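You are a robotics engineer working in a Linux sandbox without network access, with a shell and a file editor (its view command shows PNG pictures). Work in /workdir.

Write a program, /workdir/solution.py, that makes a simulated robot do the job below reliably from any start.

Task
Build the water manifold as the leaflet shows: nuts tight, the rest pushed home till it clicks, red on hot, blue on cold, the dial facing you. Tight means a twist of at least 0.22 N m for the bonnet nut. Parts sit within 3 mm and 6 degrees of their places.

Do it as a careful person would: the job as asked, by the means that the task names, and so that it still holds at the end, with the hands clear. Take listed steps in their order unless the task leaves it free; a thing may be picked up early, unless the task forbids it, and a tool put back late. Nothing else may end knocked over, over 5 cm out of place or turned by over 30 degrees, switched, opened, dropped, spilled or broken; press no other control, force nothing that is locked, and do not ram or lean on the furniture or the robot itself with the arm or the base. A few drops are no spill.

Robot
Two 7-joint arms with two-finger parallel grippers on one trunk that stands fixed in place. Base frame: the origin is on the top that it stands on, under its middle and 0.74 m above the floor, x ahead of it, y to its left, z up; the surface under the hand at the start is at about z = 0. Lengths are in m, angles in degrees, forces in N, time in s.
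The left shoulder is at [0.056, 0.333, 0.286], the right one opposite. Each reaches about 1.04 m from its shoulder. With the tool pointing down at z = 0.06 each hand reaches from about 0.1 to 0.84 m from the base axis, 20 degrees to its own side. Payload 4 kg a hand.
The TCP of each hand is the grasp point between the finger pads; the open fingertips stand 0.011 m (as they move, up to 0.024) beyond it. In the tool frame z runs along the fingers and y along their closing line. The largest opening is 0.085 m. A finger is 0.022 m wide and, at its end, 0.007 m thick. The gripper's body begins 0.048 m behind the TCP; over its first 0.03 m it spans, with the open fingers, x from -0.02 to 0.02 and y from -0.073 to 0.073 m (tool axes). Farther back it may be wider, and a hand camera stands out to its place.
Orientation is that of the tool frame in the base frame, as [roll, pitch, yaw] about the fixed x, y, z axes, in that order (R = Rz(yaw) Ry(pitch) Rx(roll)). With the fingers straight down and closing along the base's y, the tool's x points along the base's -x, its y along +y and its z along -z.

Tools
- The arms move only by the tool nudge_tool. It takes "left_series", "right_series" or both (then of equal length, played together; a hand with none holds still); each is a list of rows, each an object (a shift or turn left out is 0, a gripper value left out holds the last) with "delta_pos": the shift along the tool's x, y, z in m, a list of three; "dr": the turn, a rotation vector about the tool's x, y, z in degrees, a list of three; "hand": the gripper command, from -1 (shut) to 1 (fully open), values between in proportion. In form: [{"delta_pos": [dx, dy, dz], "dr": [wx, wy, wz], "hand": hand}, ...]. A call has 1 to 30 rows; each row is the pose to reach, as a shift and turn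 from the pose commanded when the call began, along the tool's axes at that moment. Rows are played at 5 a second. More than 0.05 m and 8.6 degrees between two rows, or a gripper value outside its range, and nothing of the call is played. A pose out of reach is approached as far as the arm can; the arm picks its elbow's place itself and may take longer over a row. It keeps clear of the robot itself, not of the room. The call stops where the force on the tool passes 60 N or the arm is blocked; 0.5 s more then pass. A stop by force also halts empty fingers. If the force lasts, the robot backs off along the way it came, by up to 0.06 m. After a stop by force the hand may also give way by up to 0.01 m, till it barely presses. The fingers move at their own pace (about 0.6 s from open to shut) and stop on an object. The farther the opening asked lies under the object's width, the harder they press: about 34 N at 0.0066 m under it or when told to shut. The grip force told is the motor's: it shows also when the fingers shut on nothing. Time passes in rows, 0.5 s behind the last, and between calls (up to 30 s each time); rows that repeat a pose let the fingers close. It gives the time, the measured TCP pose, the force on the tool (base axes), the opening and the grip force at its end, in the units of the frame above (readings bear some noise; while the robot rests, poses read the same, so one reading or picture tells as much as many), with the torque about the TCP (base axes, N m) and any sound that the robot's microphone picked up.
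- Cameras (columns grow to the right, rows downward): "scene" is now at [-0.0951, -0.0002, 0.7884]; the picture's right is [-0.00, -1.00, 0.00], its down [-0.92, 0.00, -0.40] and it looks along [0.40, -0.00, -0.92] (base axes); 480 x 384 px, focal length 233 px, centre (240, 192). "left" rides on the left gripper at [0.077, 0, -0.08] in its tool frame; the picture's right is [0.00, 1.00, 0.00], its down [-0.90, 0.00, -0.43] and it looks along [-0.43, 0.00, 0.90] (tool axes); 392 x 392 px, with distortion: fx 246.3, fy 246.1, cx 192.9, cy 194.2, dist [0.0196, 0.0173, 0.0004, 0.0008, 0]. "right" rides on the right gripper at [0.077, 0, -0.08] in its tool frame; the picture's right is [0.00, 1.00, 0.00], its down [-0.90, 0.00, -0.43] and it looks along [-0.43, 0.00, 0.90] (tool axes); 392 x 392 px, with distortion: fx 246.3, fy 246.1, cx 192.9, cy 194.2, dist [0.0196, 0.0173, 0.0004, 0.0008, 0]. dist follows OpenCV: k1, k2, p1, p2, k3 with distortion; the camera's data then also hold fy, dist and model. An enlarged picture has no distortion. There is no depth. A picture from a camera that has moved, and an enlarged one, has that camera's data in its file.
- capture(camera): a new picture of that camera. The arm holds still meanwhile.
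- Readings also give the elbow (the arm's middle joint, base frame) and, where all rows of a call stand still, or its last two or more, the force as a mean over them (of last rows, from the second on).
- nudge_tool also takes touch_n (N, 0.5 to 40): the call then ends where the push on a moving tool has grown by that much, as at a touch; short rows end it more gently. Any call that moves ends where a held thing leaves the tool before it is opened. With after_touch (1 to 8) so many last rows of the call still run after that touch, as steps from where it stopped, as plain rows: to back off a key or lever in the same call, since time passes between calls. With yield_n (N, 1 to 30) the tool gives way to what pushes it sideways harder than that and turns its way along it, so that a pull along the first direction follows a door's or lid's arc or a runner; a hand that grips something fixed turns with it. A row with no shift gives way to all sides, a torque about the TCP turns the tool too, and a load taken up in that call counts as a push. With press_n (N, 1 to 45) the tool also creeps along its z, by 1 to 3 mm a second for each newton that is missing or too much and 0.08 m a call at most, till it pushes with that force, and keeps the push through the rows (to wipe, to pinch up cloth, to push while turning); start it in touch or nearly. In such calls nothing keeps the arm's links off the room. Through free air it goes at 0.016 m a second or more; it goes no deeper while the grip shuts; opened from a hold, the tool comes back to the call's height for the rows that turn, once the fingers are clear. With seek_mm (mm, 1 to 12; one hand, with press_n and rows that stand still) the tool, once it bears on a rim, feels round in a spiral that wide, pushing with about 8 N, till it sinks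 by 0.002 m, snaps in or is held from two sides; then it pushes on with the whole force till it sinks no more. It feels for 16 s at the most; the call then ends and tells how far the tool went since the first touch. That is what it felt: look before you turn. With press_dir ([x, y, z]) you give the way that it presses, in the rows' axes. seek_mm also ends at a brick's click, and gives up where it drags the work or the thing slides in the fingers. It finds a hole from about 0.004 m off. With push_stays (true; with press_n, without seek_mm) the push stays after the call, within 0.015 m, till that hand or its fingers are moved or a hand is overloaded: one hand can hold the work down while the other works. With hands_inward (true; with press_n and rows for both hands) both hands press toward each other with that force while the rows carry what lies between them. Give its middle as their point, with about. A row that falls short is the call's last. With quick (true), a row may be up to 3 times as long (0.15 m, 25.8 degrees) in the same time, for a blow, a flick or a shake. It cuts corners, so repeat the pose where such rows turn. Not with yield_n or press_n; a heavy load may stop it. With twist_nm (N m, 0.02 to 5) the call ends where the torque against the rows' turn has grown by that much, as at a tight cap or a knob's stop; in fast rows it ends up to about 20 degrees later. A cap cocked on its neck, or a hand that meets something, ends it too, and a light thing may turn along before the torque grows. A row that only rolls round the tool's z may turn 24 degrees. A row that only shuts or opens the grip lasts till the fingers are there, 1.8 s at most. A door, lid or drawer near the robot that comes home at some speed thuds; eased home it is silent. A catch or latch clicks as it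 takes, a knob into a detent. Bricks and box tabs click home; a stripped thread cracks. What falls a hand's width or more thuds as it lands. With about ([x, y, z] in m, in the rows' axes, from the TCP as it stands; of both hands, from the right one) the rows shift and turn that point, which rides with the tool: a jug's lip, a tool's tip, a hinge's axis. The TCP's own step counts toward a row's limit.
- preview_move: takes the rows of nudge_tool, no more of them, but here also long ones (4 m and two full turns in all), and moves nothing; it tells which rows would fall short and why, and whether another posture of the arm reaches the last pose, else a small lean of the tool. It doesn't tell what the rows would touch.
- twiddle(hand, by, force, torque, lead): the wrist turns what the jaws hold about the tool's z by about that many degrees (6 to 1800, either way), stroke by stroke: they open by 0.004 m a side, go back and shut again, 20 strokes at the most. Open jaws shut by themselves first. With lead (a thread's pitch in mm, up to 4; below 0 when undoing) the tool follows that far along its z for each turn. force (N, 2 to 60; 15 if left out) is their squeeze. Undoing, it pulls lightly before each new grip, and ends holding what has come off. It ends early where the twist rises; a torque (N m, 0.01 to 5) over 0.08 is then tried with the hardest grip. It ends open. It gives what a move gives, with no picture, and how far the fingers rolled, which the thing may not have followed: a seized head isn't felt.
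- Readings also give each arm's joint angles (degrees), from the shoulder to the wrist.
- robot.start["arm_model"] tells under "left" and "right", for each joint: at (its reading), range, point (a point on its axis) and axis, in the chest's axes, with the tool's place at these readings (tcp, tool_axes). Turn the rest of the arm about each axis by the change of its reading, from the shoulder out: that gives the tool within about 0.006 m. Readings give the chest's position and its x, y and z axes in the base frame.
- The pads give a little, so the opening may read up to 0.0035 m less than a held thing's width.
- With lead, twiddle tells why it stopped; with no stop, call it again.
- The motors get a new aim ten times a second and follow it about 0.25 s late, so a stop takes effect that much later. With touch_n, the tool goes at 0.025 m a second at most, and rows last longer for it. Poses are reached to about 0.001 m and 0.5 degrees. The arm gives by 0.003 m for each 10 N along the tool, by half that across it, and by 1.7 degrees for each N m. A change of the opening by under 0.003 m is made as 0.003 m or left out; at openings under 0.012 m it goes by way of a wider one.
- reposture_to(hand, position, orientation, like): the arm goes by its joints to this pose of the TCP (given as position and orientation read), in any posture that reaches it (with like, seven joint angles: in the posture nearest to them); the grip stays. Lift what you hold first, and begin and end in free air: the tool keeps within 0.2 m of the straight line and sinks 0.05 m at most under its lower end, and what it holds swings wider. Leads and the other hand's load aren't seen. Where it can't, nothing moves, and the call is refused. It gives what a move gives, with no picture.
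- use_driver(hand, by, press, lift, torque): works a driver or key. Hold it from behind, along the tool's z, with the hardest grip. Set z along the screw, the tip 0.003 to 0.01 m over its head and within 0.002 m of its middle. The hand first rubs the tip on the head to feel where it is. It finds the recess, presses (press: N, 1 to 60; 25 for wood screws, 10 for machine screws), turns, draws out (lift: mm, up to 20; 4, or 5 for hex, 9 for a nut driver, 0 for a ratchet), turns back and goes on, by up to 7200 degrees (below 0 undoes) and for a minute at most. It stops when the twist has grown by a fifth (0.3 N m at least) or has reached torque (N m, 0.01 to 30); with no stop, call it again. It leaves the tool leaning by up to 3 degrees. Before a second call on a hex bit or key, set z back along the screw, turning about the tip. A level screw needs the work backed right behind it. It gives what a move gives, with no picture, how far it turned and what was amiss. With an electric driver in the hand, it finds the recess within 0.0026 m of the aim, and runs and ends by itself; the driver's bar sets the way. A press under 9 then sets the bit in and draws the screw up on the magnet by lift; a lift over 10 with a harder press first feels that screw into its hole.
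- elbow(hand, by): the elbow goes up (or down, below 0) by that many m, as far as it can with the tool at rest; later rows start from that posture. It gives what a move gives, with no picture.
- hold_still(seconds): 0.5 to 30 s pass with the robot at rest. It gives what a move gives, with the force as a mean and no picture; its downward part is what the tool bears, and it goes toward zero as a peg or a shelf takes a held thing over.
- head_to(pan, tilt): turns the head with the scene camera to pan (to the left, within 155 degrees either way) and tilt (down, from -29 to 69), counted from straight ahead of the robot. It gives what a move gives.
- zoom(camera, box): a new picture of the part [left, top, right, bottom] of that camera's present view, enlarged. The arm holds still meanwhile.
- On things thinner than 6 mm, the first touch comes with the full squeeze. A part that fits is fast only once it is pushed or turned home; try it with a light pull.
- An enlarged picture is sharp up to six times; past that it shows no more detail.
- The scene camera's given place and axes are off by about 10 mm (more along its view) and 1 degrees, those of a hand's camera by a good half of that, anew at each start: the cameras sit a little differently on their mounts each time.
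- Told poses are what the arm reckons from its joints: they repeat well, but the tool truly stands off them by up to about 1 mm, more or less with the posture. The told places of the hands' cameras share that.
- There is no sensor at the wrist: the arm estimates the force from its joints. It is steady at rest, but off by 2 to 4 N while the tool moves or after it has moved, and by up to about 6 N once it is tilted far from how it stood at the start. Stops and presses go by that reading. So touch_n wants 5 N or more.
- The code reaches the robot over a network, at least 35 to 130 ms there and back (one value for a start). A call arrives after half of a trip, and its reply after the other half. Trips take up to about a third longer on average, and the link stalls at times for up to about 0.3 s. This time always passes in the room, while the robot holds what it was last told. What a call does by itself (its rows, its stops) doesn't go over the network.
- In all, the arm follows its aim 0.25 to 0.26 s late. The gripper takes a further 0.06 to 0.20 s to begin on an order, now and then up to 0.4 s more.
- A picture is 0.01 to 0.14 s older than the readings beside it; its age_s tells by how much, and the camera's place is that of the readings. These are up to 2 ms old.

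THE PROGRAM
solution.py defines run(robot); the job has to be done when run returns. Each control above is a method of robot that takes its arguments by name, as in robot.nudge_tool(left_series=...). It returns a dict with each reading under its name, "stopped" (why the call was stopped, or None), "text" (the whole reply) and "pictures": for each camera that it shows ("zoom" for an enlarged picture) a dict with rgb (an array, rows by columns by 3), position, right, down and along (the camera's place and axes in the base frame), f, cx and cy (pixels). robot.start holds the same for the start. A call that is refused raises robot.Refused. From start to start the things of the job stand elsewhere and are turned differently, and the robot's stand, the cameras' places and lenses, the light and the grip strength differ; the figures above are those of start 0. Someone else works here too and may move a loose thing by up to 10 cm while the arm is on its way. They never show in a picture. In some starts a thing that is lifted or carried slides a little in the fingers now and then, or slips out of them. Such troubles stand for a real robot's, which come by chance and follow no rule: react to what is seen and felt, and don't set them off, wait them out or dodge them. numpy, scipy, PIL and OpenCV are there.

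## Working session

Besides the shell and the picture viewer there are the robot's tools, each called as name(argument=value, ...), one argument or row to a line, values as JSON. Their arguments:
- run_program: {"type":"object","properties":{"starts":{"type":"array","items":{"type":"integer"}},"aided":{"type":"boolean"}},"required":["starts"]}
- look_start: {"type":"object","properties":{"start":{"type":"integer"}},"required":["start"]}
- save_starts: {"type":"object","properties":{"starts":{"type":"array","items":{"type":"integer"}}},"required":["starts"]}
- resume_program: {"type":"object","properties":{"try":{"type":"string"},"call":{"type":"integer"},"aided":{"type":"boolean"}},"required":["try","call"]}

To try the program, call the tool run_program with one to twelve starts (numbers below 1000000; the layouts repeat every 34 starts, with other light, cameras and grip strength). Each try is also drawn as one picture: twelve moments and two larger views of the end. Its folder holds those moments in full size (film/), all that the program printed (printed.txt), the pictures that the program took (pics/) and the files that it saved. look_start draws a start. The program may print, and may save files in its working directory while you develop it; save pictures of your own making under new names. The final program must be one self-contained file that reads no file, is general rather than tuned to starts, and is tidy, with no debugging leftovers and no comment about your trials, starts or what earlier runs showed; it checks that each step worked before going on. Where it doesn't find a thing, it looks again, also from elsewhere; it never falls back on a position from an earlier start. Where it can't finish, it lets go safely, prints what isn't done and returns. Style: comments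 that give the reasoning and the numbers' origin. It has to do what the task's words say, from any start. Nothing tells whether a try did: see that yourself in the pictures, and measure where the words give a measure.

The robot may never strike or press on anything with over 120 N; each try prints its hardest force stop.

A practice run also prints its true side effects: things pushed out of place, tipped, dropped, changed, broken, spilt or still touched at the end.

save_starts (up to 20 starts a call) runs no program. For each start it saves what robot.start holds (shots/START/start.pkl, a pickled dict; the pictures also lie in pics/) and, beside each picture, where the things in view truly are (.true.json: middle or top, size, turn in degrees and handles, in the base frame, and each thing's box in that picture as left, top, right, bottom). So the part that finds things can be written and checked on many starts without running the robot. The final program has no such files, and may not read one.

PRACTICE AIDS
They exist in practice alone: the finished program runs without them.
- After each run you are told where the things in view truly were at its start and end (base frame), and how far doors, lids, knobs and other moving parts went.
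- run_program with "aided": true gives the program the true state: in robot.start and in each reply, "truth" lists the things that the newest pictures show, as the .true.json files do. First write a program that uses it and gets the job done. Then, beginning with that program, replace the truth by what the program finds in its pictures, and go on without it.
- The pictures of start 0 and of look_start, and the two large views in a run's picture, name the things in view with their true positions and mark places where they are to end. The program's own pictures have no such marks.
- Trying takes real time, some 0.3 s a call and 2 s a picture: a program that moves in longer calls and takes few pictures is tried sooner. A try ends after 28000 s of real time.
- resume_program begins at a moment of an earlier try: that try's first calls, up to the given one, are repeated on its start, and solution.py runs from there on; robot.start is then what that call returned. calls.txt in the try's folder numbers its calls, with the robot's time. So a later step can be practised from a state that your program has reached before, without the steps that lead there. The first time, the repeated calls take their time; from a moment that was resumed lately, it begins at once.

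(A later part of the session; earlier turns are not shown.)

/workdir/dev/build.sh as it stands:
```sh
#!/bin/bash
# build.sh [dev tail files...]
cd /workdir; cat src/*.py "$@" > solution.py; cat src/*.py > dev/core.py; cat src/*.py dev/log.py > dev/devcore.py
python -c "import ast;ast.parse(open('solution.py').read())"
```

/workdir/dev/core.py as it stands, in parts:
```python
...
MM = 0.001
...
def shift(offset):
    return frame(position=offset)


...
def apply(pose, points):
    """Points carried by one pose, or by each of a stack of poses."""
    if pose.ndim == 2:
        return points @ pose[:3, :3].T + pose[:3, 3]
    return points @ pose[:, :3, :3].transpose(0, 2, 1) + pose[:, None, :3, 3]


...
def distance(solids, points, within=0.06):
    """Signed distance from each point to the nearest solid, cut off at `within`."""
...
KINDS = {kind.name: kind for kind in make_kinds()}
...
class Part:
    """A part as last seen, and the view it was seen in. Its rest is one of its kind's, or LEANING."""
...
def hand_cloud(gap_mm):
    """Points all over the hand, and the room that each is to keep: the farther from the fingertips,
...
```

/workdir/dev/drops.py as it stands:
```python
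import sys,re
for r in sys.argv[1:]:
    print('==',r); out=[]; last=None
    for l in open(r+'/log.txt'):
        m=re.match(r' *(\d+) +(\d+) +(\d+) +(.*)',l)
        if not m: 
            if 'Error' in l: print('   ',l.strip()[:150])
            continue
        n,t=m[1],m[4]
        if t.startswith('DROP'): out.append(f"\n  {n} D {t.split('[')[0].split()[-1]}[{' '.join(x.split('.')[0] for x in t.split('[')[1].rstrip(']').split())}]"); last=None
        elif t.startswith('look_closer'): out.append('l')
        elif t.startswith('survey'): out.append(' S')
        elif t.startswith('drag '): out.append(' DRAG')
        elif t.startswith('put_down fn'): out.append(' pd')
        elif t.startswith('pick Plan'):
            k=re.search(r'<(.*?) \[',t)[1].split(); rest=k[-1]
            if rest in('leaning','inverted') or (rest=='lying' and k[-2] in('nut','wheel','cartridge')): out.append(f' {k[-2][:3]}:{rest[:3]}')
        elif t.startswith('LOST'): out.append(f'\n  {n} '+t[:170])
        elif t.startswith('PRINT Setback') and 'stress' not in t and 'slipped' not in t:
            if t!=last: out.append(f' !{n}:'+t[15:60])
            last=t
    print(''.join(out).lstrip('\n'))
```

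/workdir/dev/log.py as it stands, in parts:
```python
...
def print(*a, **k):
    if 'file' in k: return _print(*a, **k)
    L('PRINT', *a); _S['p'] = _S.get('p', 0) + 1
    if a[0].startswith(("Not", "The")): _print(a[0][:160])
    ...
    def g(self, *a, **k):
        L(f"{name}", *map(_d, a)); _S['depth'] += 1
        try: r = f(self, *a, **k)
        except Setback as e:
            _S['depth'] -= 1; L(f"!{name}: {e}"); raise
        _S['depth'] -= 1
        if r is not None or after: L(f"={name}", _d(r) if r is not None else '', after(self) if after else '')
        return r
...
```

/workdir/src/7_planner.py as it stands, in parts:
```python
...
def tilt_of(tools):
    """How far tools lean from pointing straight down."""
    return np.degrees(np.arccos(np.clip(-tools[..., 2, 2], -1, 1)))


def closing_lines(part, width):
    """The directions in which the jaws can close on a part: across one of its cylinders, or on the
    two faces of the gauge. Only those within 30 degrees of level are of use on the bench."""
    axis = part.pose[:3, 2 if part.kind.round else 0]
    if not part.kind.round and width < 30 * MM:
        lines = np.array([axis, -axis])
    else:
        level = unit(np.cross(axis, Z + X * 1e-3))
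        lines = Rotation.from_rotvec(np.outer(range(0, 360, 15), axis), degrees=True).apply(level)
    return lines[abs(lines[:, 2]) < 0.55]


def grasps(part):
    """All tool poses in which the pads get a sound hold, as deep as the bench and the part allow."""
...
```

View /tmp/a.png

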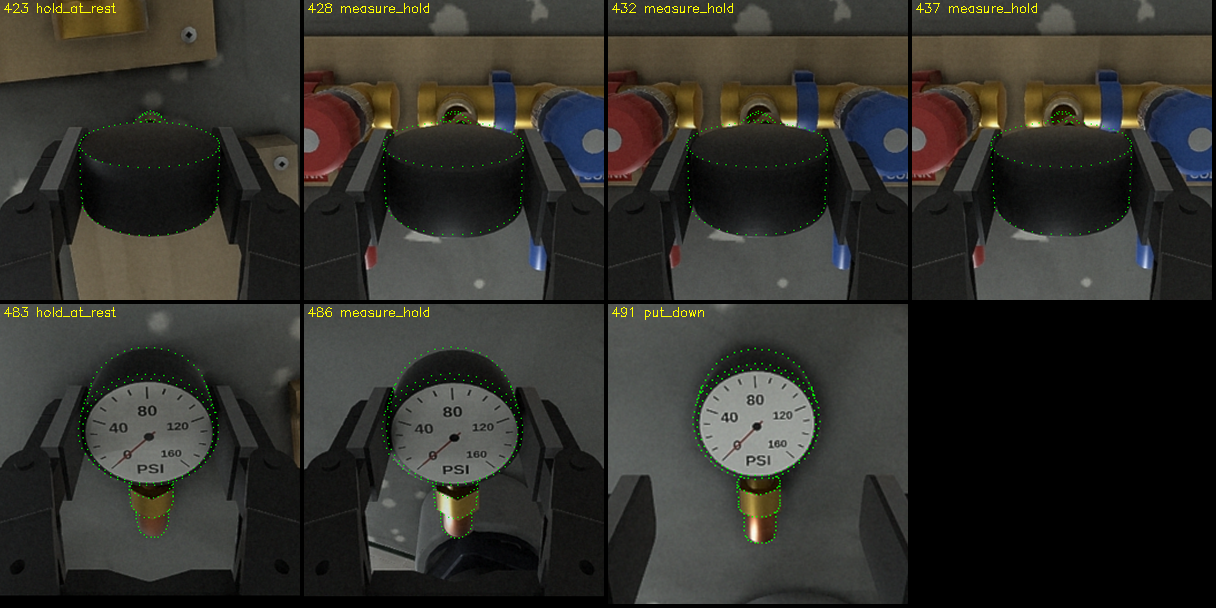

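```bash
cd /workdir && python - <<'E'
import sys; sys.path.insert(0,'dev'); from ed import *
sub('7_planner.py','''    two faces of the gauge. Only those within 30 degrees of level are of use on the bench."""''',
'''    two faces of the gauge. Only those within 30 degrees of level are of use on the bench, and within
    55 degrees of the gauge's stem a finger would land on that."""''')
sub('7_planner.py','''    return lines[abs(lines[:, 2]) < 0.55]''','''    return lines[(abs(lines[:, 2]) < 0.55) & (abs(lines @ part.pose[:3, 2]) < 0.57)]''')
E
dev/build.sh dev/log.py; dev/py <<'E'
for k in KINDS.values():
    for rest,pose in k.rests.items():
        p=Part(k,pose,rest); G=list(grasps(p))
        bad=[(round(float(tilt_of(g.tool))),round(g.width*1000),round(float(m)*1000,1),round(float(g.cost),1)) for g in G if (m:=min(distance(p.solids,apply(g.tool@shift(-Z*s),hand_cloud(round(g.width/MM)+e)[0])).min() for e,s in((3,0),(16,0),(16,0.015),(16,0.03))))<1e-3]
        if 'blue' not in k.name: print(k.name,rest,len(G),len(bad),sorted(set(bad))[:8])
E
for r in runs/023* runs/027* runs/029*; do grep -B12 "slipped out" $r/log.txt | grep -v "^--" | awk -v r=$r '/pick Plan|=pick|travel |nudge|held thing/ {l[n++%3]=$0} /PRINT.*slipped/ {print r, $0; }' | cut -c1-120; done | wc -l; grep -h -A0 "\. repos.*held thing\|\. nudge.*held thing" runs/023*/log.txt runs/027*/log.txt runs/029*/log.txt | sed 's/^ *\([0-9]*\) *[0-9]* *[0-9]* */\1 /; s/  */ /g' | cut -c1-70
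```

```text
valve cartridge upright 432 0 []
valve cartridge lying 34 10 [(15, 14, 0.7, 0.2), (30, 14, -0.2, 0.5), (30, 14, -0.2, 0.9), (45, 14, -1.2, 1.0), (45, 14, -1.2, 2.0), (60, 14, -1.0, 1.8), (60, 14, -1.0, 3.5), (60, 14, -0.7, 1.8)]
bonnet nut upright 216 0 []
bonnet nut inverted 216 0 []
bonnet nut lying 54 0 []
red valve wheel upright 216 0 []
red valve wheel inverted 216 0 []
red valve wheel lying 58 0 []
red pipe stub lying 90 0 []
hammer arrester lying 216 0 []
hammer arrester upright 864 0 []
pressure gauge face down 90 4 [(60, 50, 0.2, 1.8), (60, 50, 0.2, 3.5)]
pressure gauge face up 90 4 [(60, 50, 0.2, 1.8), (60, 50, 0.2, 3.5)]
pressure gauge upright 108 0 []
pressure gauge on its left 18 0 []
pressure gauge on its right 18 0 []
10
295 . nudge r n6 p[ 4.2 -446.3 106.3] gap 0.0 f[ 2.1 -2.1 0.5] stopped
 --
398 . repos r n0 p[ -70.5 -393.6 119.8] gap 0.0 f[0. 0.5 2.4] stopped 
 --
142 . nudge r n6 p[-314.2 125.5 107.8] gap 23.1 f[ 1.6 -0.4 -2. ] stop
 --
155 . repos r n0 p[-85.5 87.7 179.3] gap 0.0 f[ 0.7 -1.2 -1.3] heard: 
 --
111 . repos l n0 p[ -40.6 -262.6 155.8] gap 0.0 f[0.4 1.3 2.3] heard: 
 --
399 . nudge r n6 p[-222. -59.1 82.5] gap 0.0 f[0.5 1.9 0.1] stopped in
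 --
165 . repos l n0 p[-241.1 -104.6 113.9] gap 0.0 f[-0.8 0. -0.1] stoppe
 --
150 . nudge r n6 p[-314.6 124.5 107.3] gap 0.0 f[-2.2 -1.1 1. ] stoppe
 --
62 . nudge l n6 p[ 64.7 188.6 136.7] gap 0.0 f[ 0.2 0.3 -1.7] stopped 
 --
442 . repos l n0 p[183. 334.9 112.7] gap 0.0 f[-2.6 1.5 3. ] stopped (
```

```bash
cd /workdir && dev/build.sh dev/log.py dev/stress.py
```

```text
(no output)
```

run_program(
  starts=[102,103,106,107,110,112,116,117],
)

```text
start 102: the program ran to its end; ended at 2620 s after 879 calls; force stops 0; side effects: none; picture: runs/030_start102/film.png
truly, at the start (base frame, m): valve cartridge middle [0.256, 0.127, 0.026], turned -137.0 degrees; valve cartridge middle [0.224, 0.18, 0.026], turned -85.0 degrees; valve cartridge middle [0.221, -0.384, 0.026], turned -142.0 degrees; valve cartridge middle [0.443, 0.058, 0.026], turned -55.0 degrees; bonnet nut middle [0.141, 0.294, 0.008], turned 175.0 degrees; red pipe stub middle [0.238, -0.157, 0.016], turned -90.0 degrees; bonnet nut middle [0.316, 0.431, 0.008], turned -137.0 degrees; red valve wheel middle [0.488, -0.412, 0.01], turned 21.0 degrees; red pipe stub middle [0.238, 0.249, 0.016], turned -90.0 degrees; bonnet nut middle [0.297, -0.294, 0.008], turned 116.0 degrees; blue valve wheel middle [0.476, 0.497, 0.01], turned -123.0 degrees; blue pipe stub middle [0.238, -0.201, 0.016], turned -90.0 degrees; bonnet nut middle [0.072, -0.241, 0.008], turned -100.0 degrees; blue valve wheel middle [0.284, -0.447, 0.01], turned -48.0 degrees; blue pipe stub middle [0.238, 0.293, 0.016], turned -90.0 degrees; hammer arrester middle [0.233, 0.429, 0.013], turned -47.0 degrees
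truly, at the end (base frame, m): valve cartridge middle [0.375, -0.024, 0.088], turned 162.0 degrees; bonnet nut middle [0.375, 0.113, 0.082], turned 3.0 degrees; red valve wheel middle [0.375, 0.18, 0.112], turned 119.0 degrees; red pipe stub middle [0.299, 0.113, 0.046], turned -90.0 degrees; bonnet nut middle [0.375, 0.18, 0.082], turned 134.0 degrees; red valve wheel middle [0.375, 0.113, 0.112], turned -127.0 degrees; red pipe stub middle [0.299, 0.18, 0.046], turned 90.0 degrees; bonnet nut middle [0.375, -0.023, 0.082], turned 16.0 degrees; blue valve wheel middle [0.375, -0.024, 0.112], turned -66.0 degrees; blue pipe stub middle [0.299, -0.09, 0.046], turned -90.0 degrees; bonnet nut middle [0.375, -0.09, 0.082], turned -64.0 degrees; blue valve wheel middle [0.374, -0.09, 0.112], turned -24.0 degrees; blue pipe stub middle [0.299, -0.023, 0.046], turned 90.0 degrees; hammer arrester middle [0.375, 0.245, 0.111], turned 69.0 degrees; hammer arrester middle [0.375, -0.155, 0.111], turned -6.0 degrees; pressure gauge middle [0.375, 0.042, 0.107], turned -90.0 degrees
The dial is 0.1 degrees from facing the front.
The manifold is built.
calls 879 clock 2620 real 1683

start 103: the program ran to its end; ended at 4564 s after 1438 calls; force stops 0; side effects: none; picture: runs/030_start103/film.png
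truly, at the start (base frame, m): valve cartridge middle [0.461, 0.175, 0.026], turned -40.0 degrees; valve cartridge middle [0.385, -0.292, 0.026], turned 140.0 degrees; bonnet nut middle [0.327, 0.165, 0.008], turned 168.0 degrees; red valve wheel middle [0.178, -0.028, 0.01], turned -81.0 degrees; red pipe stub middle [0.188, -0.307, 0.016], turned -90.0 degrees; bonnet nut middle [0.396, 0.087, 0.008], turned -135.0 degrees; red valve wheel middle [0.035, -0.171, 0.01], turned -3.0 degrees; red pipe stub middle [0.188, 0.099, 0.016], turned -90.0 degrees; blue valve wheel middle [0.253, 0.252, 0.01], turned -180.0 degrees; blue pipe stub middle [0.188, -0.351, 0.016], turned -90.0 degrees; bonnet nut middle [0.208, -0.22, 0.008], turned -75.0 degrees; blue pipe stub middle [0.188, 0.143, 0.016], turned -90.0 degrees; hammer arrester middle [0.354, 0.362, 0.013], turned 64.0 degrees; hammer arrester middle [0.047, -0.471, 0.013], turned 127.0 degrees; pressure gauge middle [0.278, -0.572, 0.011], turned -134.0 degrees; manifold leaflet middle [0.57, -0.114, 0.133], turned -87.0 degrees
truly, at the end (base frame, m): valve cartridge middle [0.402, 0.009, 0.01], turned 79.0 degrees; valve cartridge middle [0.29, -0.061, 0.041], turned 128.0 degrees; bonnet nut middle [0.442, 0.254, 0.019], turned -86.0 degrees; red pipe stub middle [0.249, -0.037, 0.046], turned 90.0 degrees; bonnet nut middle [0.325, -0.173, 0.082], turned 57.0 degrees; red valve wheel middle [0.325, 0.03, 0.112], turned 178.0 degrees; red pipe stub middle [0.249, 0.03, 0.046], turned -90.0 degrees; blue valve wheel middle [0.325, -0.173, 0.112], turned 179.0 degrees; blue pipe stub middle [0.249, -0.24, 0.046], turned 90.0 degrees; blue pipe stub middle [0.249, -0.173, 0.046], turned 90.0 degrees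; hammer arrester middle [0.36, -0.218, 0.066], turned 60.0 degrees; hammer arrester middle [0.325, 0.095, 0.111], turned 80.0 degrees; pressure gauge middle [0.325, -0.108, 0.107], turned -90.0 degrees
The dial is 0.3 degrees from facing the front.
Not done: the valve cartridge at y = 68 mm, the valve cartridge at y = -135 mm, the hammer arrester at y = -200 mm.
calls 1438 clock 4564 real 3125

start 106: the program ran to its end; ended at 2716 s after 967 calls; force stops 0; side effects: none; picture: runs/030_start106/film.png
truly, at the start (base frame, m): valve cartridge middle [0.114, 0.231, 0.026], turned 179.0 degrees; valve cartridge middle [0.204, 0.063, 0.026], turned 148.0 degrees; valve cartridge middle [0.699, -0.19, 0.026], turned -153.0 degrees; valve cartridge middle [0.577, -0.299, 0.026], turned -18.0 degrees; bonnet nut middle [0.158, -0.129, 0.008], turned -45.0 degrees; red valve wheel middle [-0.042, 0.105, 0.01], turned -32.0 degrees; red pipe stub middle [0.421, -0.367, 0.016], turned -45.0 degrees; bonnet nut middle [0.27, 0.21, 0.008], turned -150.0 degrees; red valve wheel middle [0.453, -0.542, 0.01], turned 100.0 degrees; red pipe stub middle [0.134, -0.08, 0.016], turned -45.0 degrees; bonnet nut middle [0.568, -0.21, 0.008], turned 19.0 degrees; blue valve wheel middle [0.071, 0.075, 0.01], turned -45.0 degrees; blue pipe stub middle [0.452, -0.398, 0.016], turned -45.0 degrees; bonnet nut middle [0.214, -0.302, 0.008], turned -122.0 degrees; blue valve wheel middle [0.708, -0.29, 0.01], turned 128.0 degrees; blue pipe stub middle [0.103, -0.049, 0.016], turned -45.0 degrees
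truly, at the end (base frame, m): valve cartridge middle [0.47, -0.223, 0.088], turned 61.0 degrees; valve cartridge middle [0.423, -0.176, 0.088], turned -167.0 degrees; bonnet nut middle [0.327, -0.079, 0.082], turned 146.0 degrees; red valve wheel middle [0.279, -0.032, 0.112], turned -96.0 degrees; red pipe stub middle [0.273, -0.133, 0.046], turned -45.0 degrees; bonnet nut middle [0.279, -0.032, 0.082], turned 42.0 degrees; red valve wheel middle [0.327, -0.08, 0.112], turned -88.0 degrees; red pipe stub middle [0.226, -0.086, 0.046], turned 135.0 degrees; bonnet nut middle [0.47, -0.223, 0.082], turned -65.0 degrees; blue valve wheel middle [0.423, -0.176, 0.112], turned 53.0 degrees; blue pipe stub middle [0.416, -0.276, 0.046], turned -45.0 degrees; blue valve wheel middle [0.47, -0.223, 0.112], turned -170.0 degrees; blue pipe stub middle [0.369, -0.229, 0.046], turned 135.0 degrees; hammer arrester middle [0.233, 0.014, 0.111], turned -101.0 degrees; hammer arrester middle [0.516, -0.269, 0.111], turned 57.0 degrees; pressure gauge middle [0.377, -0.129, 0.107], turned -45.0 degrees
The dial is 1.0 degrees from facing the front.
The manifold is built.
calls 967 clock 2716 real 1655

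start 107: the program ran to its end; ended at 5840 s after 1670 calls; force stops 0; side effects: wm nut hot a on the floor; picture: runs/030_start107/film.png
truly, at the start (base frame, m): valve cartridge middle [0.439, 0.325, 0.026], turned 176.0 degrees; valve cartridge middle [0.449, 0.001, 0.026], turned -6.0 degrees; valve cartridge middle [0.442, -0.167, 0.026], turned -34.0 degrees; valve cartridge middle [0.098, -0.046, 0.026], turned -82.0 degrees; bonnet nut middle [0.199, 0.098, 0.008], turned 174.0 degrees; red valve wheel middle [0.091, 0.24, 0.01], turned 66.0 degrees; red pipe stub middle [0.238, -0.157, 0.016], turned -90.0 degrees; bonnet nut middle [0.453, 0.273, 0.008], turned -3.0 degrees; red valve wheel middle [0.201, -0.254, 0.01], turned 67.0 degrees; red pipe stub middle [0.238, 0.249, 0.016], turned -90.0 degrees; bonnet nut middle [0.254, 0.04, 0.008], turned -95.0 degrees; blue valve wheel middle [0.175, 0.369, 0.01], turned -153.0 degrees; blue pipe stub middle [0.238, -0.201, 0.016], turned -90.0 degrees; bonnet nut middle [0.263, -0.079, 0.008], turned 151.0 degrees; blue valve wheel middle [0.148, 0.012, 0.01], turned 154.0 degrees; blue pipe stub middle [0.238, 0.293, 0.016], turned -90.0 degrees
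truly, at the end (base frame, m): valve cartridge middle [0.447, 0.001, 0.078], turned 146.0 degrees; valve cartridge middle [0.449, 0.001, 0.026], turned -6.0 degrees; red valve wheel middle [0.381, 0.186, 0.099], turned -86.0 degrees; red pipe stub middle [0.299, 0.113, 0.046], turned 90.0 degrees; bonnet nut middle [0.375, 0.18, 0.082], turned -152.0 degrees; red valve wheel middle [0.201, -0.254, 0.01], turned 67.0 degrees; red pipe stub middle [0.299, 0.18, 0.046], turned -90.0 degrees; bonnet nut middle [0.375, -0.023, 0.082], turned -117.0 degrees; blue valve wheel middle [0.375, -0.023, 0.112], turned 55.0 degrees; blue pipe stub middle [0.299, -0.09, 0.046], turned 90.0 degrees; bonnet nut middle [0.375, -0.09, 0.082], turned -13.0 degrees; blue valve wheel middle [0.376, -0.09, 0.112], turned -23.0 degrees; blue pipe stub middle [0.299, -0.023, 0.046], turned -90.0 degrees; hammer arrester middle [0.375, 0.245, 0.111], turned -81.0 degrees; hammer arrester middle [0.375, -0.155, 0.111], turned 157.0 degrees; pressure gauge middle [0.375, 0.042, 0.107], turned -90.0 degrees
The dial is 0.3 degrees from facing the front.
The dial is 0.3 degrees from facing the front.
Not done: the valve cartridge at y = 68 mm, the red valve wheel at y = 135 mm, the pressure gauge at y = -3 mm.
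calls 1670 clock 5840 real 4254

start 110: the program ran to its end; ended at 1908 s after 677 calls; force stops 0; side effects: none; picture: runs/030_start110/film.png
truly, at the start (base frame, m): valve cartridge middle [0.32, 0.322, 0.026], turned -164.0 degrees; valve cartridge middle [0.328, -0.233, 0.026], turned -56.0 degrees; valve cartridge middle [0.467, -0.042, 0.026], turned -137.0 degrees; bonnet nut middle [0.576, 0.393, 0.008], turned 164.0 degrees; red valve wheel middle [0.17, 0.371, 0.01], turned 89.0 degrees; red pipe stub middle [0.238, -0.157, 0.016], turned -90.0 degrees; bonnet nut middle [0.454, 0.287, 0.008], turned 103.0 degrees; red valve wheel middle [0.167, -0.34, 0.01], turned 13.0 degrees; red pipe stub middle [0.238, 0.249, 0.016], turned -90.0 degrees; bonnet nut middle [0.236, -0.025, 0.008], turned 129.0 degrees; blue valve wheel middle [0.042, 0.177, 0.01], turned -136.0 degrees; blue pipe stub middle [0.238, -0.201, 0.016], turned -90.0 degrees; bonnet nut middle [0.489, -0.226, 0.008], turned -101.0 degrees; blue valve wheel middle [0.254, -0.355, 0.01], turned -147.0 degrees; blue pipe stub middle [0.238, 0.293, 0.016], turned -90.0 degrees; hammer arrester middle [0.458, 0.175, 0.013], turned -16.0 degrees
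truly, at the end (base frame, m): valve cartridge middle [0.375, 0.114, 0.088], turned 169.0 degrees; valve cartridge middle [0.375, -0.023, 0.088], turned -48.0 degrees; bonnet nut middle [0.375, 0.18, 0.082], turned -167.0 degrees; red valve wheel middle [0.376, 0.18, 0.112], turned -63.0 degrees; red pipe stub middle [0.299, 0.113, 0.046], turned -90.0 degrees; bonnet nut middle [0.375, 0.113, 0.082], turned -63.0 degrees; red valve wheel middle [0.375, 0.114, 0.112], turned -130.0 degrees; red pipe stub middle [0.299, 0.18, 0.046], turned -90.0 degrees; bonnet nut middle [0.375, -0.023, 0.082], turned 39.0 degrees; blue valve wheel middle [0.375, -0.023, 0.112], turned -87.0 degrees; blue pipe stub middle [0.299, -0.09, 0.046], turned 90.0 degrees; bonnet nut middle [0.375, -0.09, 0.082], turned -156.0 degrees; blue valve wheel middle [0.375, -0.09, 0.112], turned 22.0 degrees; blue pipe stub middle [0.299, -0.023, 0.046], turned -90.0 degrees; hammer arrester middle [0.375, 0.245, 0.111], turned 111.0 degrees; hammer arrester middle [0.375, -0.155, 0.111], turned 94.0 degrees
The dial is 0.3 degrees from facing the front.
The manifold is built.
calls 677 clock 1908 real 1179

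start 112: the program ran to its end; ended at 3715 s after 1242 calls; force stops 0; side effects: wm wheel cold a on the floor; picture: runs/030_start112/film.png
truly, at the start (base frame, m): valve cartridge middle [0.495, 0.023, 0.026], turned 121.0 degrees; valve cartridge middle [0.142, 0.255, 0.026], turned 24.0 degrees; valve cartridge middle [0.446, -0.218, 0.026], turned -124.0 degrees; valve cartridge middle [0.145, -0.362, 0.026], turned -126.0 degrees; bonnet nut middle [0.487, 0.198, 0.008], turned -23.0 degrees; red valve wheel middle [0.378, 0.212, 0.01], turned 21.0 degrees; red pipe stub middle [0.238, -0.257, 0.016], turned -90.0 degrees; bonnet nut middle [0.282, 0.413, 0.008], turned 75.0 degrees; red valve wheel middle [0.234, -0.077, 0.01], turned -119.0 degrees; red pipe stub middle [0.238, 0.149, 0.016], turned -90.0 degrees; bonnet nut middle [0.512, -0.494, 0.008], turned -27.0 degrees; blue valve wheel middle [0.189, 0.409, 0.01], turned -133.0 degrees; blue pipe stub middle [0.238, -0.301, 0.016], turned -90.0 degrees; bonnet nut middle [0.557, -0.337, 0.008], turned 104.0 degrees; blue valve wheel middle [0.219, -0.435, 0.01], turned -126.0 degrees; blue pipe stub middle [0.238, 0.193, 0.016], turned -90.0 degrees
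truly, at the end (base frame, m): valve cartridge middle [0.375, 0.08, 0.088], turned -33.0 degrees; bonnet nut middle [0.375, 0.013, 0.082], turned 168.0 degrees; red valve wheel middle [0.375, 0.08, 0.112], turned 176.0 degrees; red pipe stub middle [0.299, 0.013, 0.046], turned -90.0 degrees; bonnet nut middle [0.375, 0.08, 0.082], turned -17.0 degrees; red valve wheel middle [0.375, 0.014, 0.112], turned 159.0 degrees; red pipe stub middle [0.299, 0.08, 0.046], turned -90.0 degrees; bonnet nut middle [0.375, -0.19, 0.082], turned -72.0 degrees; blue pipe stub middle [0.299, -0.123, 0.046], turned 90.0 degrees; blue valve wheel middle [0.375, -0.123, 0.112], turned -120.0 degrees; blue pipe stub middle [0.18, 0.185, 0.015], turned -141.0 degrees; hammer arrester middle [0.375, 0.145, 0.111], turned -137.0 degrees; hammer arrester middle [0.375, -0.255, 0.111], turned -65.0 degrees; pressure gauge middle [0.375, -0.058, 0.107], turned -90.0 degrees
The dial is 1.2 degrees from facing the front.
Not done: the blue valve wheel at y = -135 mm, the blue pipe stub at y = -135 mm.
calls 1242 clock 3715 real 2282

start 116: the program ran to its end; ended at 2386 s after 788 calls; force stops 0; side effects: none; picture: runs/030_start116/film.png
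truly, at the start (base frame, m): valve cartridge middle [0.201, 0.043, 0.026], turned -68.0 degrees; valve cartridge middle [0.622, 0.156, 0.026], turned 53.0 degrees; valve cartridge middle [0.508, -0.16, 0.026], turned 73.0 degrees; bonnet nut middle [0.458, -0.094, 0.008], turned -78.0 degrees; red valve wheel middle [0.055, 0.223, 0.01], turned 48.0 degrees; red pipe stub middle [0.238, -0.307, 0.016], turned -90.0 degrees; bonnet nut middle [0.263, 0.046, 0.008], turned 109.0 degrees; red valve wheel middle [0.401, -0.611, 0.01], turned 82.0 degrees; red pipe stub middle [0.238, 0.099, 0.016], turned -90.0 degrees; bonnet nut middle [0.279, -0.442, 0.008], turned -176.0 degrees; blue valve wheel middle [0.253, 0.218, 0.01], turned -69.0 degrees; blue pipe stub middle [0.238, -0.351, 0.016], turned -90.0 degrees; bonnet nut middle [0.498, -0.495, 0.008], turned -109.0 degrees; blue pipe stub middle [0.238, 0.143, 0.016], turned -90.0 degrees; hammer arrester middle [0.184, -0.089, 0.013], turned 103.0 degrees; hammer arrester middle [0.468, -0.26, 0.013], turned 124.0 degrees
truly, at the end (base frame, m): valve cartridge middle [0.376, 0.03, 0.088], turned 152.0 degrees; valve cartridge middle [0.376, -0.037, 0.088], turned 96.0 degrees; valve cartridge middle [0.375, -0.172, 0.088], turned -73.0 degrees; bonnet nut middle [0.375, -0.037, 0.082], turned 114.0 degrees; red valve wheel middle [0.376, 0.03, 0.112], turned -97.0 degrees; red pipe stub middle [0.299, -0.037, 0.046], turned -90.0 degrees; bonnet nut middle [0.375, 0.03, 0.082], turned -62.0 degrees; red valve wheel middle [0.376, -0.037, 0.112], turned -71.0 degrees; red pipe stub middle [0.299, 0.03, 0.046], turned 90.0 degrees; bonnet nut middle [0.375, -0.173, 0.082], turned -166.0 degrees; blue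 valve wheel middle [0.375, -0.172, 0.112], turned -75.0 degrees; blue pipe stub middle [0.299, -0.24, 0.046], turned -90.0 degrees; bonnet nut middle [0.375, -0.24, 0.082], turned -81.0 degrees; blue valve wheel middle [0.375, -0.239, 0.112], turned 87.0 degrees; blue pipe stub middle [0.299, -0.173, 0.046], turned 90.0 degrees; hammer arrester middle [0.375, 0.095, 0.111], turned 98.0 degrees
The dial is 1.4 degrees from facing the front.
Not done: the hammer arrester at y = -200 mm.
calls 788 clock 2386 real 1489

start 117: the program ran to its end; ended at 1808 s after 594 calls; force stops 0; side effects: none; picture: runs/030_start117/film.png
truly, at the start (base frame, m): valve cartridge middle [0.452, 0.335, 0.026], turned 128.0 degrees; valve cartridge middle [0.241, 0.175, 0.026], turned 23.0 degrees; valve cartridge middle [0.474, -0.115, 0.026], turned 64.0 degrees; valve cartridge middle [0.293, -0.634, 0.026], turned 63.0 degrees; bonnet nut middle [0.634, 0.106, 0.008], turned 78.0 degrees; red valve wheel middle [0.151, 0.265, 0.01], turned 17.0 degrees; red pipe stub middle [0.238, -0.357, 0.016], turned -90.0 degrees; bonnet nut middle [0.221, -0.002, 0.008], turned -89.0 degrees; red valve wheel middle [0.241, -0.302, 0.01], turned -128.0 degrees; red pipe stub middle [0.238, 0.049, 0.016], turned -90.0 degrees; bonnet nut middle [0.127, -0.071, 0.008], turned -29.0 degrees; blue valve wheel middle [0.207, -0.12, 0.01], turned 120.0 degrees; blue pipe stub middle [0.238, -0.401, 0.016], turned -90.0 degrees; bonnet nut middle [0.525, -0.469, 0.008], turned -26.0 degrees; blue valve wheel middle [0.405, -0.592, 0.01], turned 175.0 degrees; blue pipe stub middle [0.238, 0.093, 0.016], turned -90.0 degrees
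truly, at the end (base frame, m): valve cartridge middle [0.374, -0.02, 0.088], turned -25.0 degrees; valve cartridge middle [0.375, -0.087, 0.088], turned -124.0 degrees; valve cartridge middle [0.375, -0.223, 0.088], turned -85.0 degrees; valve cartridge middle [0.375, -0.29, 0.088], turned -49.0 degrees; bonnet nut middle [0.375, -0.02, 0.082], turned -87.0 degrees; red valve wheel middle [0.374, -0.02, 0.112], turned -131.0 degrees; red pipe stub middle [0.299, -0.087, 0.046], turned 90.0 degrees; bonnet nut middle [0.375, -0.087, 0.082], turned 163.0 degrees; red valve wheel middle [0.375, -0.087, 0.112], turned -108.0 degrees; red pipe stub middle [0.299, -0.02, 0.046], turned 90.0 degrees; bonnet nut middle [0.375, -0.223, 0.082], turned 115.0 degrees; blue valve wheel middle [0.375, -0.223, 0.112], turned 33.0 degrees; blue pipe stub middle [0.299, -0.29, 0.046], turned 90.0 degrees; bonnet nut middle [0.375, -0.29, 0.082], turned 85.0 degrees; blue valve wheel middle [0.668, -0.749, 0.02], turned -60.0 degrees; blue pipe stub middle [0.299, -0.223, 0.046], turned 90.0 degrees
The dial is 0.3 degrees from facing the front.
Not done: the blue valve wheel at y = -135 mm.
calls 594 clock 1808 real 1179
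```

```bash
cd /workdir; grep -c DROP runs/030*/log.txt | tr '\n' ' '; python dev/drops.py runs/030_start103 runs/030_start107 runs/030_start112 runs/030_start116 runs/030_start117 | sed 's/Slllllllllllllll/S15/g' | cut -c1-260
```

```text
runs/030_start102/log.txt:16 runs/030_start103/log.txt:15 runs/030_start106/log.txt:18 runs/030_start107/log.txt:7 runs/030_start110/log.txt:10 runs/030_start112/log.txt:14 runs/030_start116/log.txt:6 runs/030_start117/log.txt:9 == runs/030_start103
 Sllllll
  70 D cartridge[47 170 118] Sllllll
  136 D cartridge[-50 44 118] !146:the valve cartridge at y = 68 mm has not stay Sllllll DRAG !214:no way was found to fetch the valve cartridge
  214 LOST ['the valve cartridge at y = 68 mm', 'the valve cartridge at y = -135 mm'] ['valve cartridge']
  227 D nut[3 226 130] S
  243 D nut[1 171 142] Slll
  310 D wheel[-9 129 138] !320:the red valve wheel at y = 135 mm has not sta Slllll Sllllll
  391 D wheel[-12 123 140] !401:the red valve wheel at y = 135 mm has not sta Sllll Sllllll
  504 D stub[-129 193 86] Sllllll
  552 D stub[-114 108 64] Sllllll
  604 D stub[-111 115 78] Sllllll
  708 D stub[-102 -68 145] Sllllll
  776 D arrester[23 241 152] Sllllll
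  828 D arrester[-171 -285 115] S15 Slllllll Sllllll
  987 D arrester[80 -30 141] Sllllll Sllllll Sllllll
  1106 D arrester[39 -112 169] Sl S15 S15 S15 Sl !1360:no hammer arrester is to be found.
  1360 LOST ['the hammer arrester at y = -200 mm'] ['red valve wheel', 'hammer arrester'] pd
  1372 D gauge[151 -406 81] Sllllll
== runs/030_start107
 Sl
  51 D cartridge[6 144 121] S car:lyi Slll DRAG Slll Sllll Sll Sl Slll Sl Sll Sllllll Sllllll Sll Sl Sllllllll Slll Slllllll Sll Sllll Slll Sll car:lyi S15 car:lea Sllll Sl Sll Sl Sllll car:lea S15 Slllll Sl Slllllll Slll Slllllllll Sl car:lea Slll Slll
  876 LOST ['the valve cartridge at y = 68 mm'] ['valve cartridge']
  908 D nut[-111 19 122] S
  925 D nut[-4 -60 139] !935:the bonnet nut at y = -68 mm has not stayed i Sll Sllllll !1068:the red valve wheel at y = 135 mm did not cli
  1122 D wheel[-35 -119 153] Sllllll
  1178 D stub[-134 203 97] Sllllll DRAG DRAG Sllll Sllllll !1387:the left arm was stopped: stopped (left hand) Sllllll
  1430 D arrester[3 -199 140] pd Sllllll DRAG Sllllll Sllllll pd
  1626 D gauge[-0 -3 135] !1630:the left arm was stopped: stopped (left hand) !1651:the pressure gauge at y = -3 mm did not click
== runs/030_start112
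 Sll pd pd
  75 D gauge[-215 -107 81] S
  89 D cartridge[-165 270 146] S15 Sllllllllllll Slllll pd
  331 D stub[-180 225 93] Sl car:lea !356:the fingers did not get hold of a valve cartr car:lea car:lea
  378 D cartridge[-99 21 110] S pd
  391 D arrester[-152 131 95] S car:lyi pd
  406 D cartridge[-123 -4 86] S car:lyi !421:the fingers did not get hold of a valve cartr car:lyi
  428 D cartridge[-73 0 100] S DRAG pd
  454 D wheel[-195 -67 77] S car:lyi
  557 D nut[74 -258 148] S nut:lyi
  602 D wheel[3 255 106] S !619:the left arm was stopped: stopped (left hand) S !673:the right arm was stopped: stopped (right han S
  687 D wheel[-18 -8 150] Sllll S15 S15 S15 Sl !1003:no blue valve wheel is to be found.
  1003 LOST ['the blue valve wheel at y = -135 mm'] ['blue valve wheel', 'blue pipe stub'] !1053:no blue pipe stub is to be found.
  1053 LOST ['the blue pipe stub at y = -135 mm'] ['blue pipe stub']
  1067 D arrester[-28 200 146] Slllll arr:lea arr:lea DRAG
  1139 D arrester[0 199 139] !1150:the hammer arrester at y = 200 mm has not sta S pd
  1186 D arrester[70 245 136] S
== runs/030_start116
 Sll
  55 D cartridge[139 201 132] S car:lyi pd
  116 D cartridge[27 94 121] S car:lyi
  282 D wheel[-16 -1 154] S
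  334 D wheel[-36 -191 150] S whe:inv pd
  352 D wheel[-34 -305 79] Sll whe:inv pd whe:lyi
  521 D arrester[-0 -199 139] pd !524:the right arm was stopped: stopped (right han pd !525:the right arm was stopped: stopped (right han S15 S15 S15 Sl !734:no hammer arrester is to be found.
  734 LOST ['the hammer arrester at y = -200 mm'] ['hammer arrester'] pd
== runs/030_start117
 Sll
  142 D nut[-143 143 97] S !157:the fingers did not get hold of a bonnet nut.
  186 D nut[-231 49 93] S S
  286 D wheel[-72 -46 128] S
  353 D wheel[42 -307 133] S !358:no way was found to fetch the blue valve whee
  358 LOST ['the blue valve wheel at y = -135 mm'] []
  368 D stub[-116 161 63] S
  385 D stub[-121 155 90] S
  415 D stub[-108 68 45] Slllll stu:lea
  449 D stub[-103 68 95] S
  479 D stub[-109 2 91] S
```

```bash
cd /workdir && ls && wc -l src/*.py && cat dev/build.sh && ls runs | tail -30
```

```text
data
dev
pics
runs
shots
solution.py
src
start0
   167 src/1_geometry.py
   304 src/2_kit.py
   271 src/3_vision.py
   278 src/3b_finder.py
   264 src/4_robot.py
   255 src/5_room.py
   262 src/6_sight.py
   318 src/7_planner.py
   376 src/8_fitter.py
  2495 total
#!/bin/bash
# build.sh [dev tail files...]
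cd /workdir; cat src/*.py "$@" > solution.py; cat src/*.py > dev/core.py; cat src/*.py dev/log.py > dev/devcore.py
python -c "import ast;ast.parse(open('solution.py').read())"
027_start12
027_start6
027_start7
027_start8
027_start9
028_start34
028_start37
028_start40
028_start41
028_start47
028_start48
028_start49
028_start50
029_start68
029_start71
029_start72
029_start74
029_start75
029_start81
029_start82
029_start83
029_start84
030_start102
030_start103
030_start106
030_start107
030_start110
030_start112
030_start116
030_start117
```

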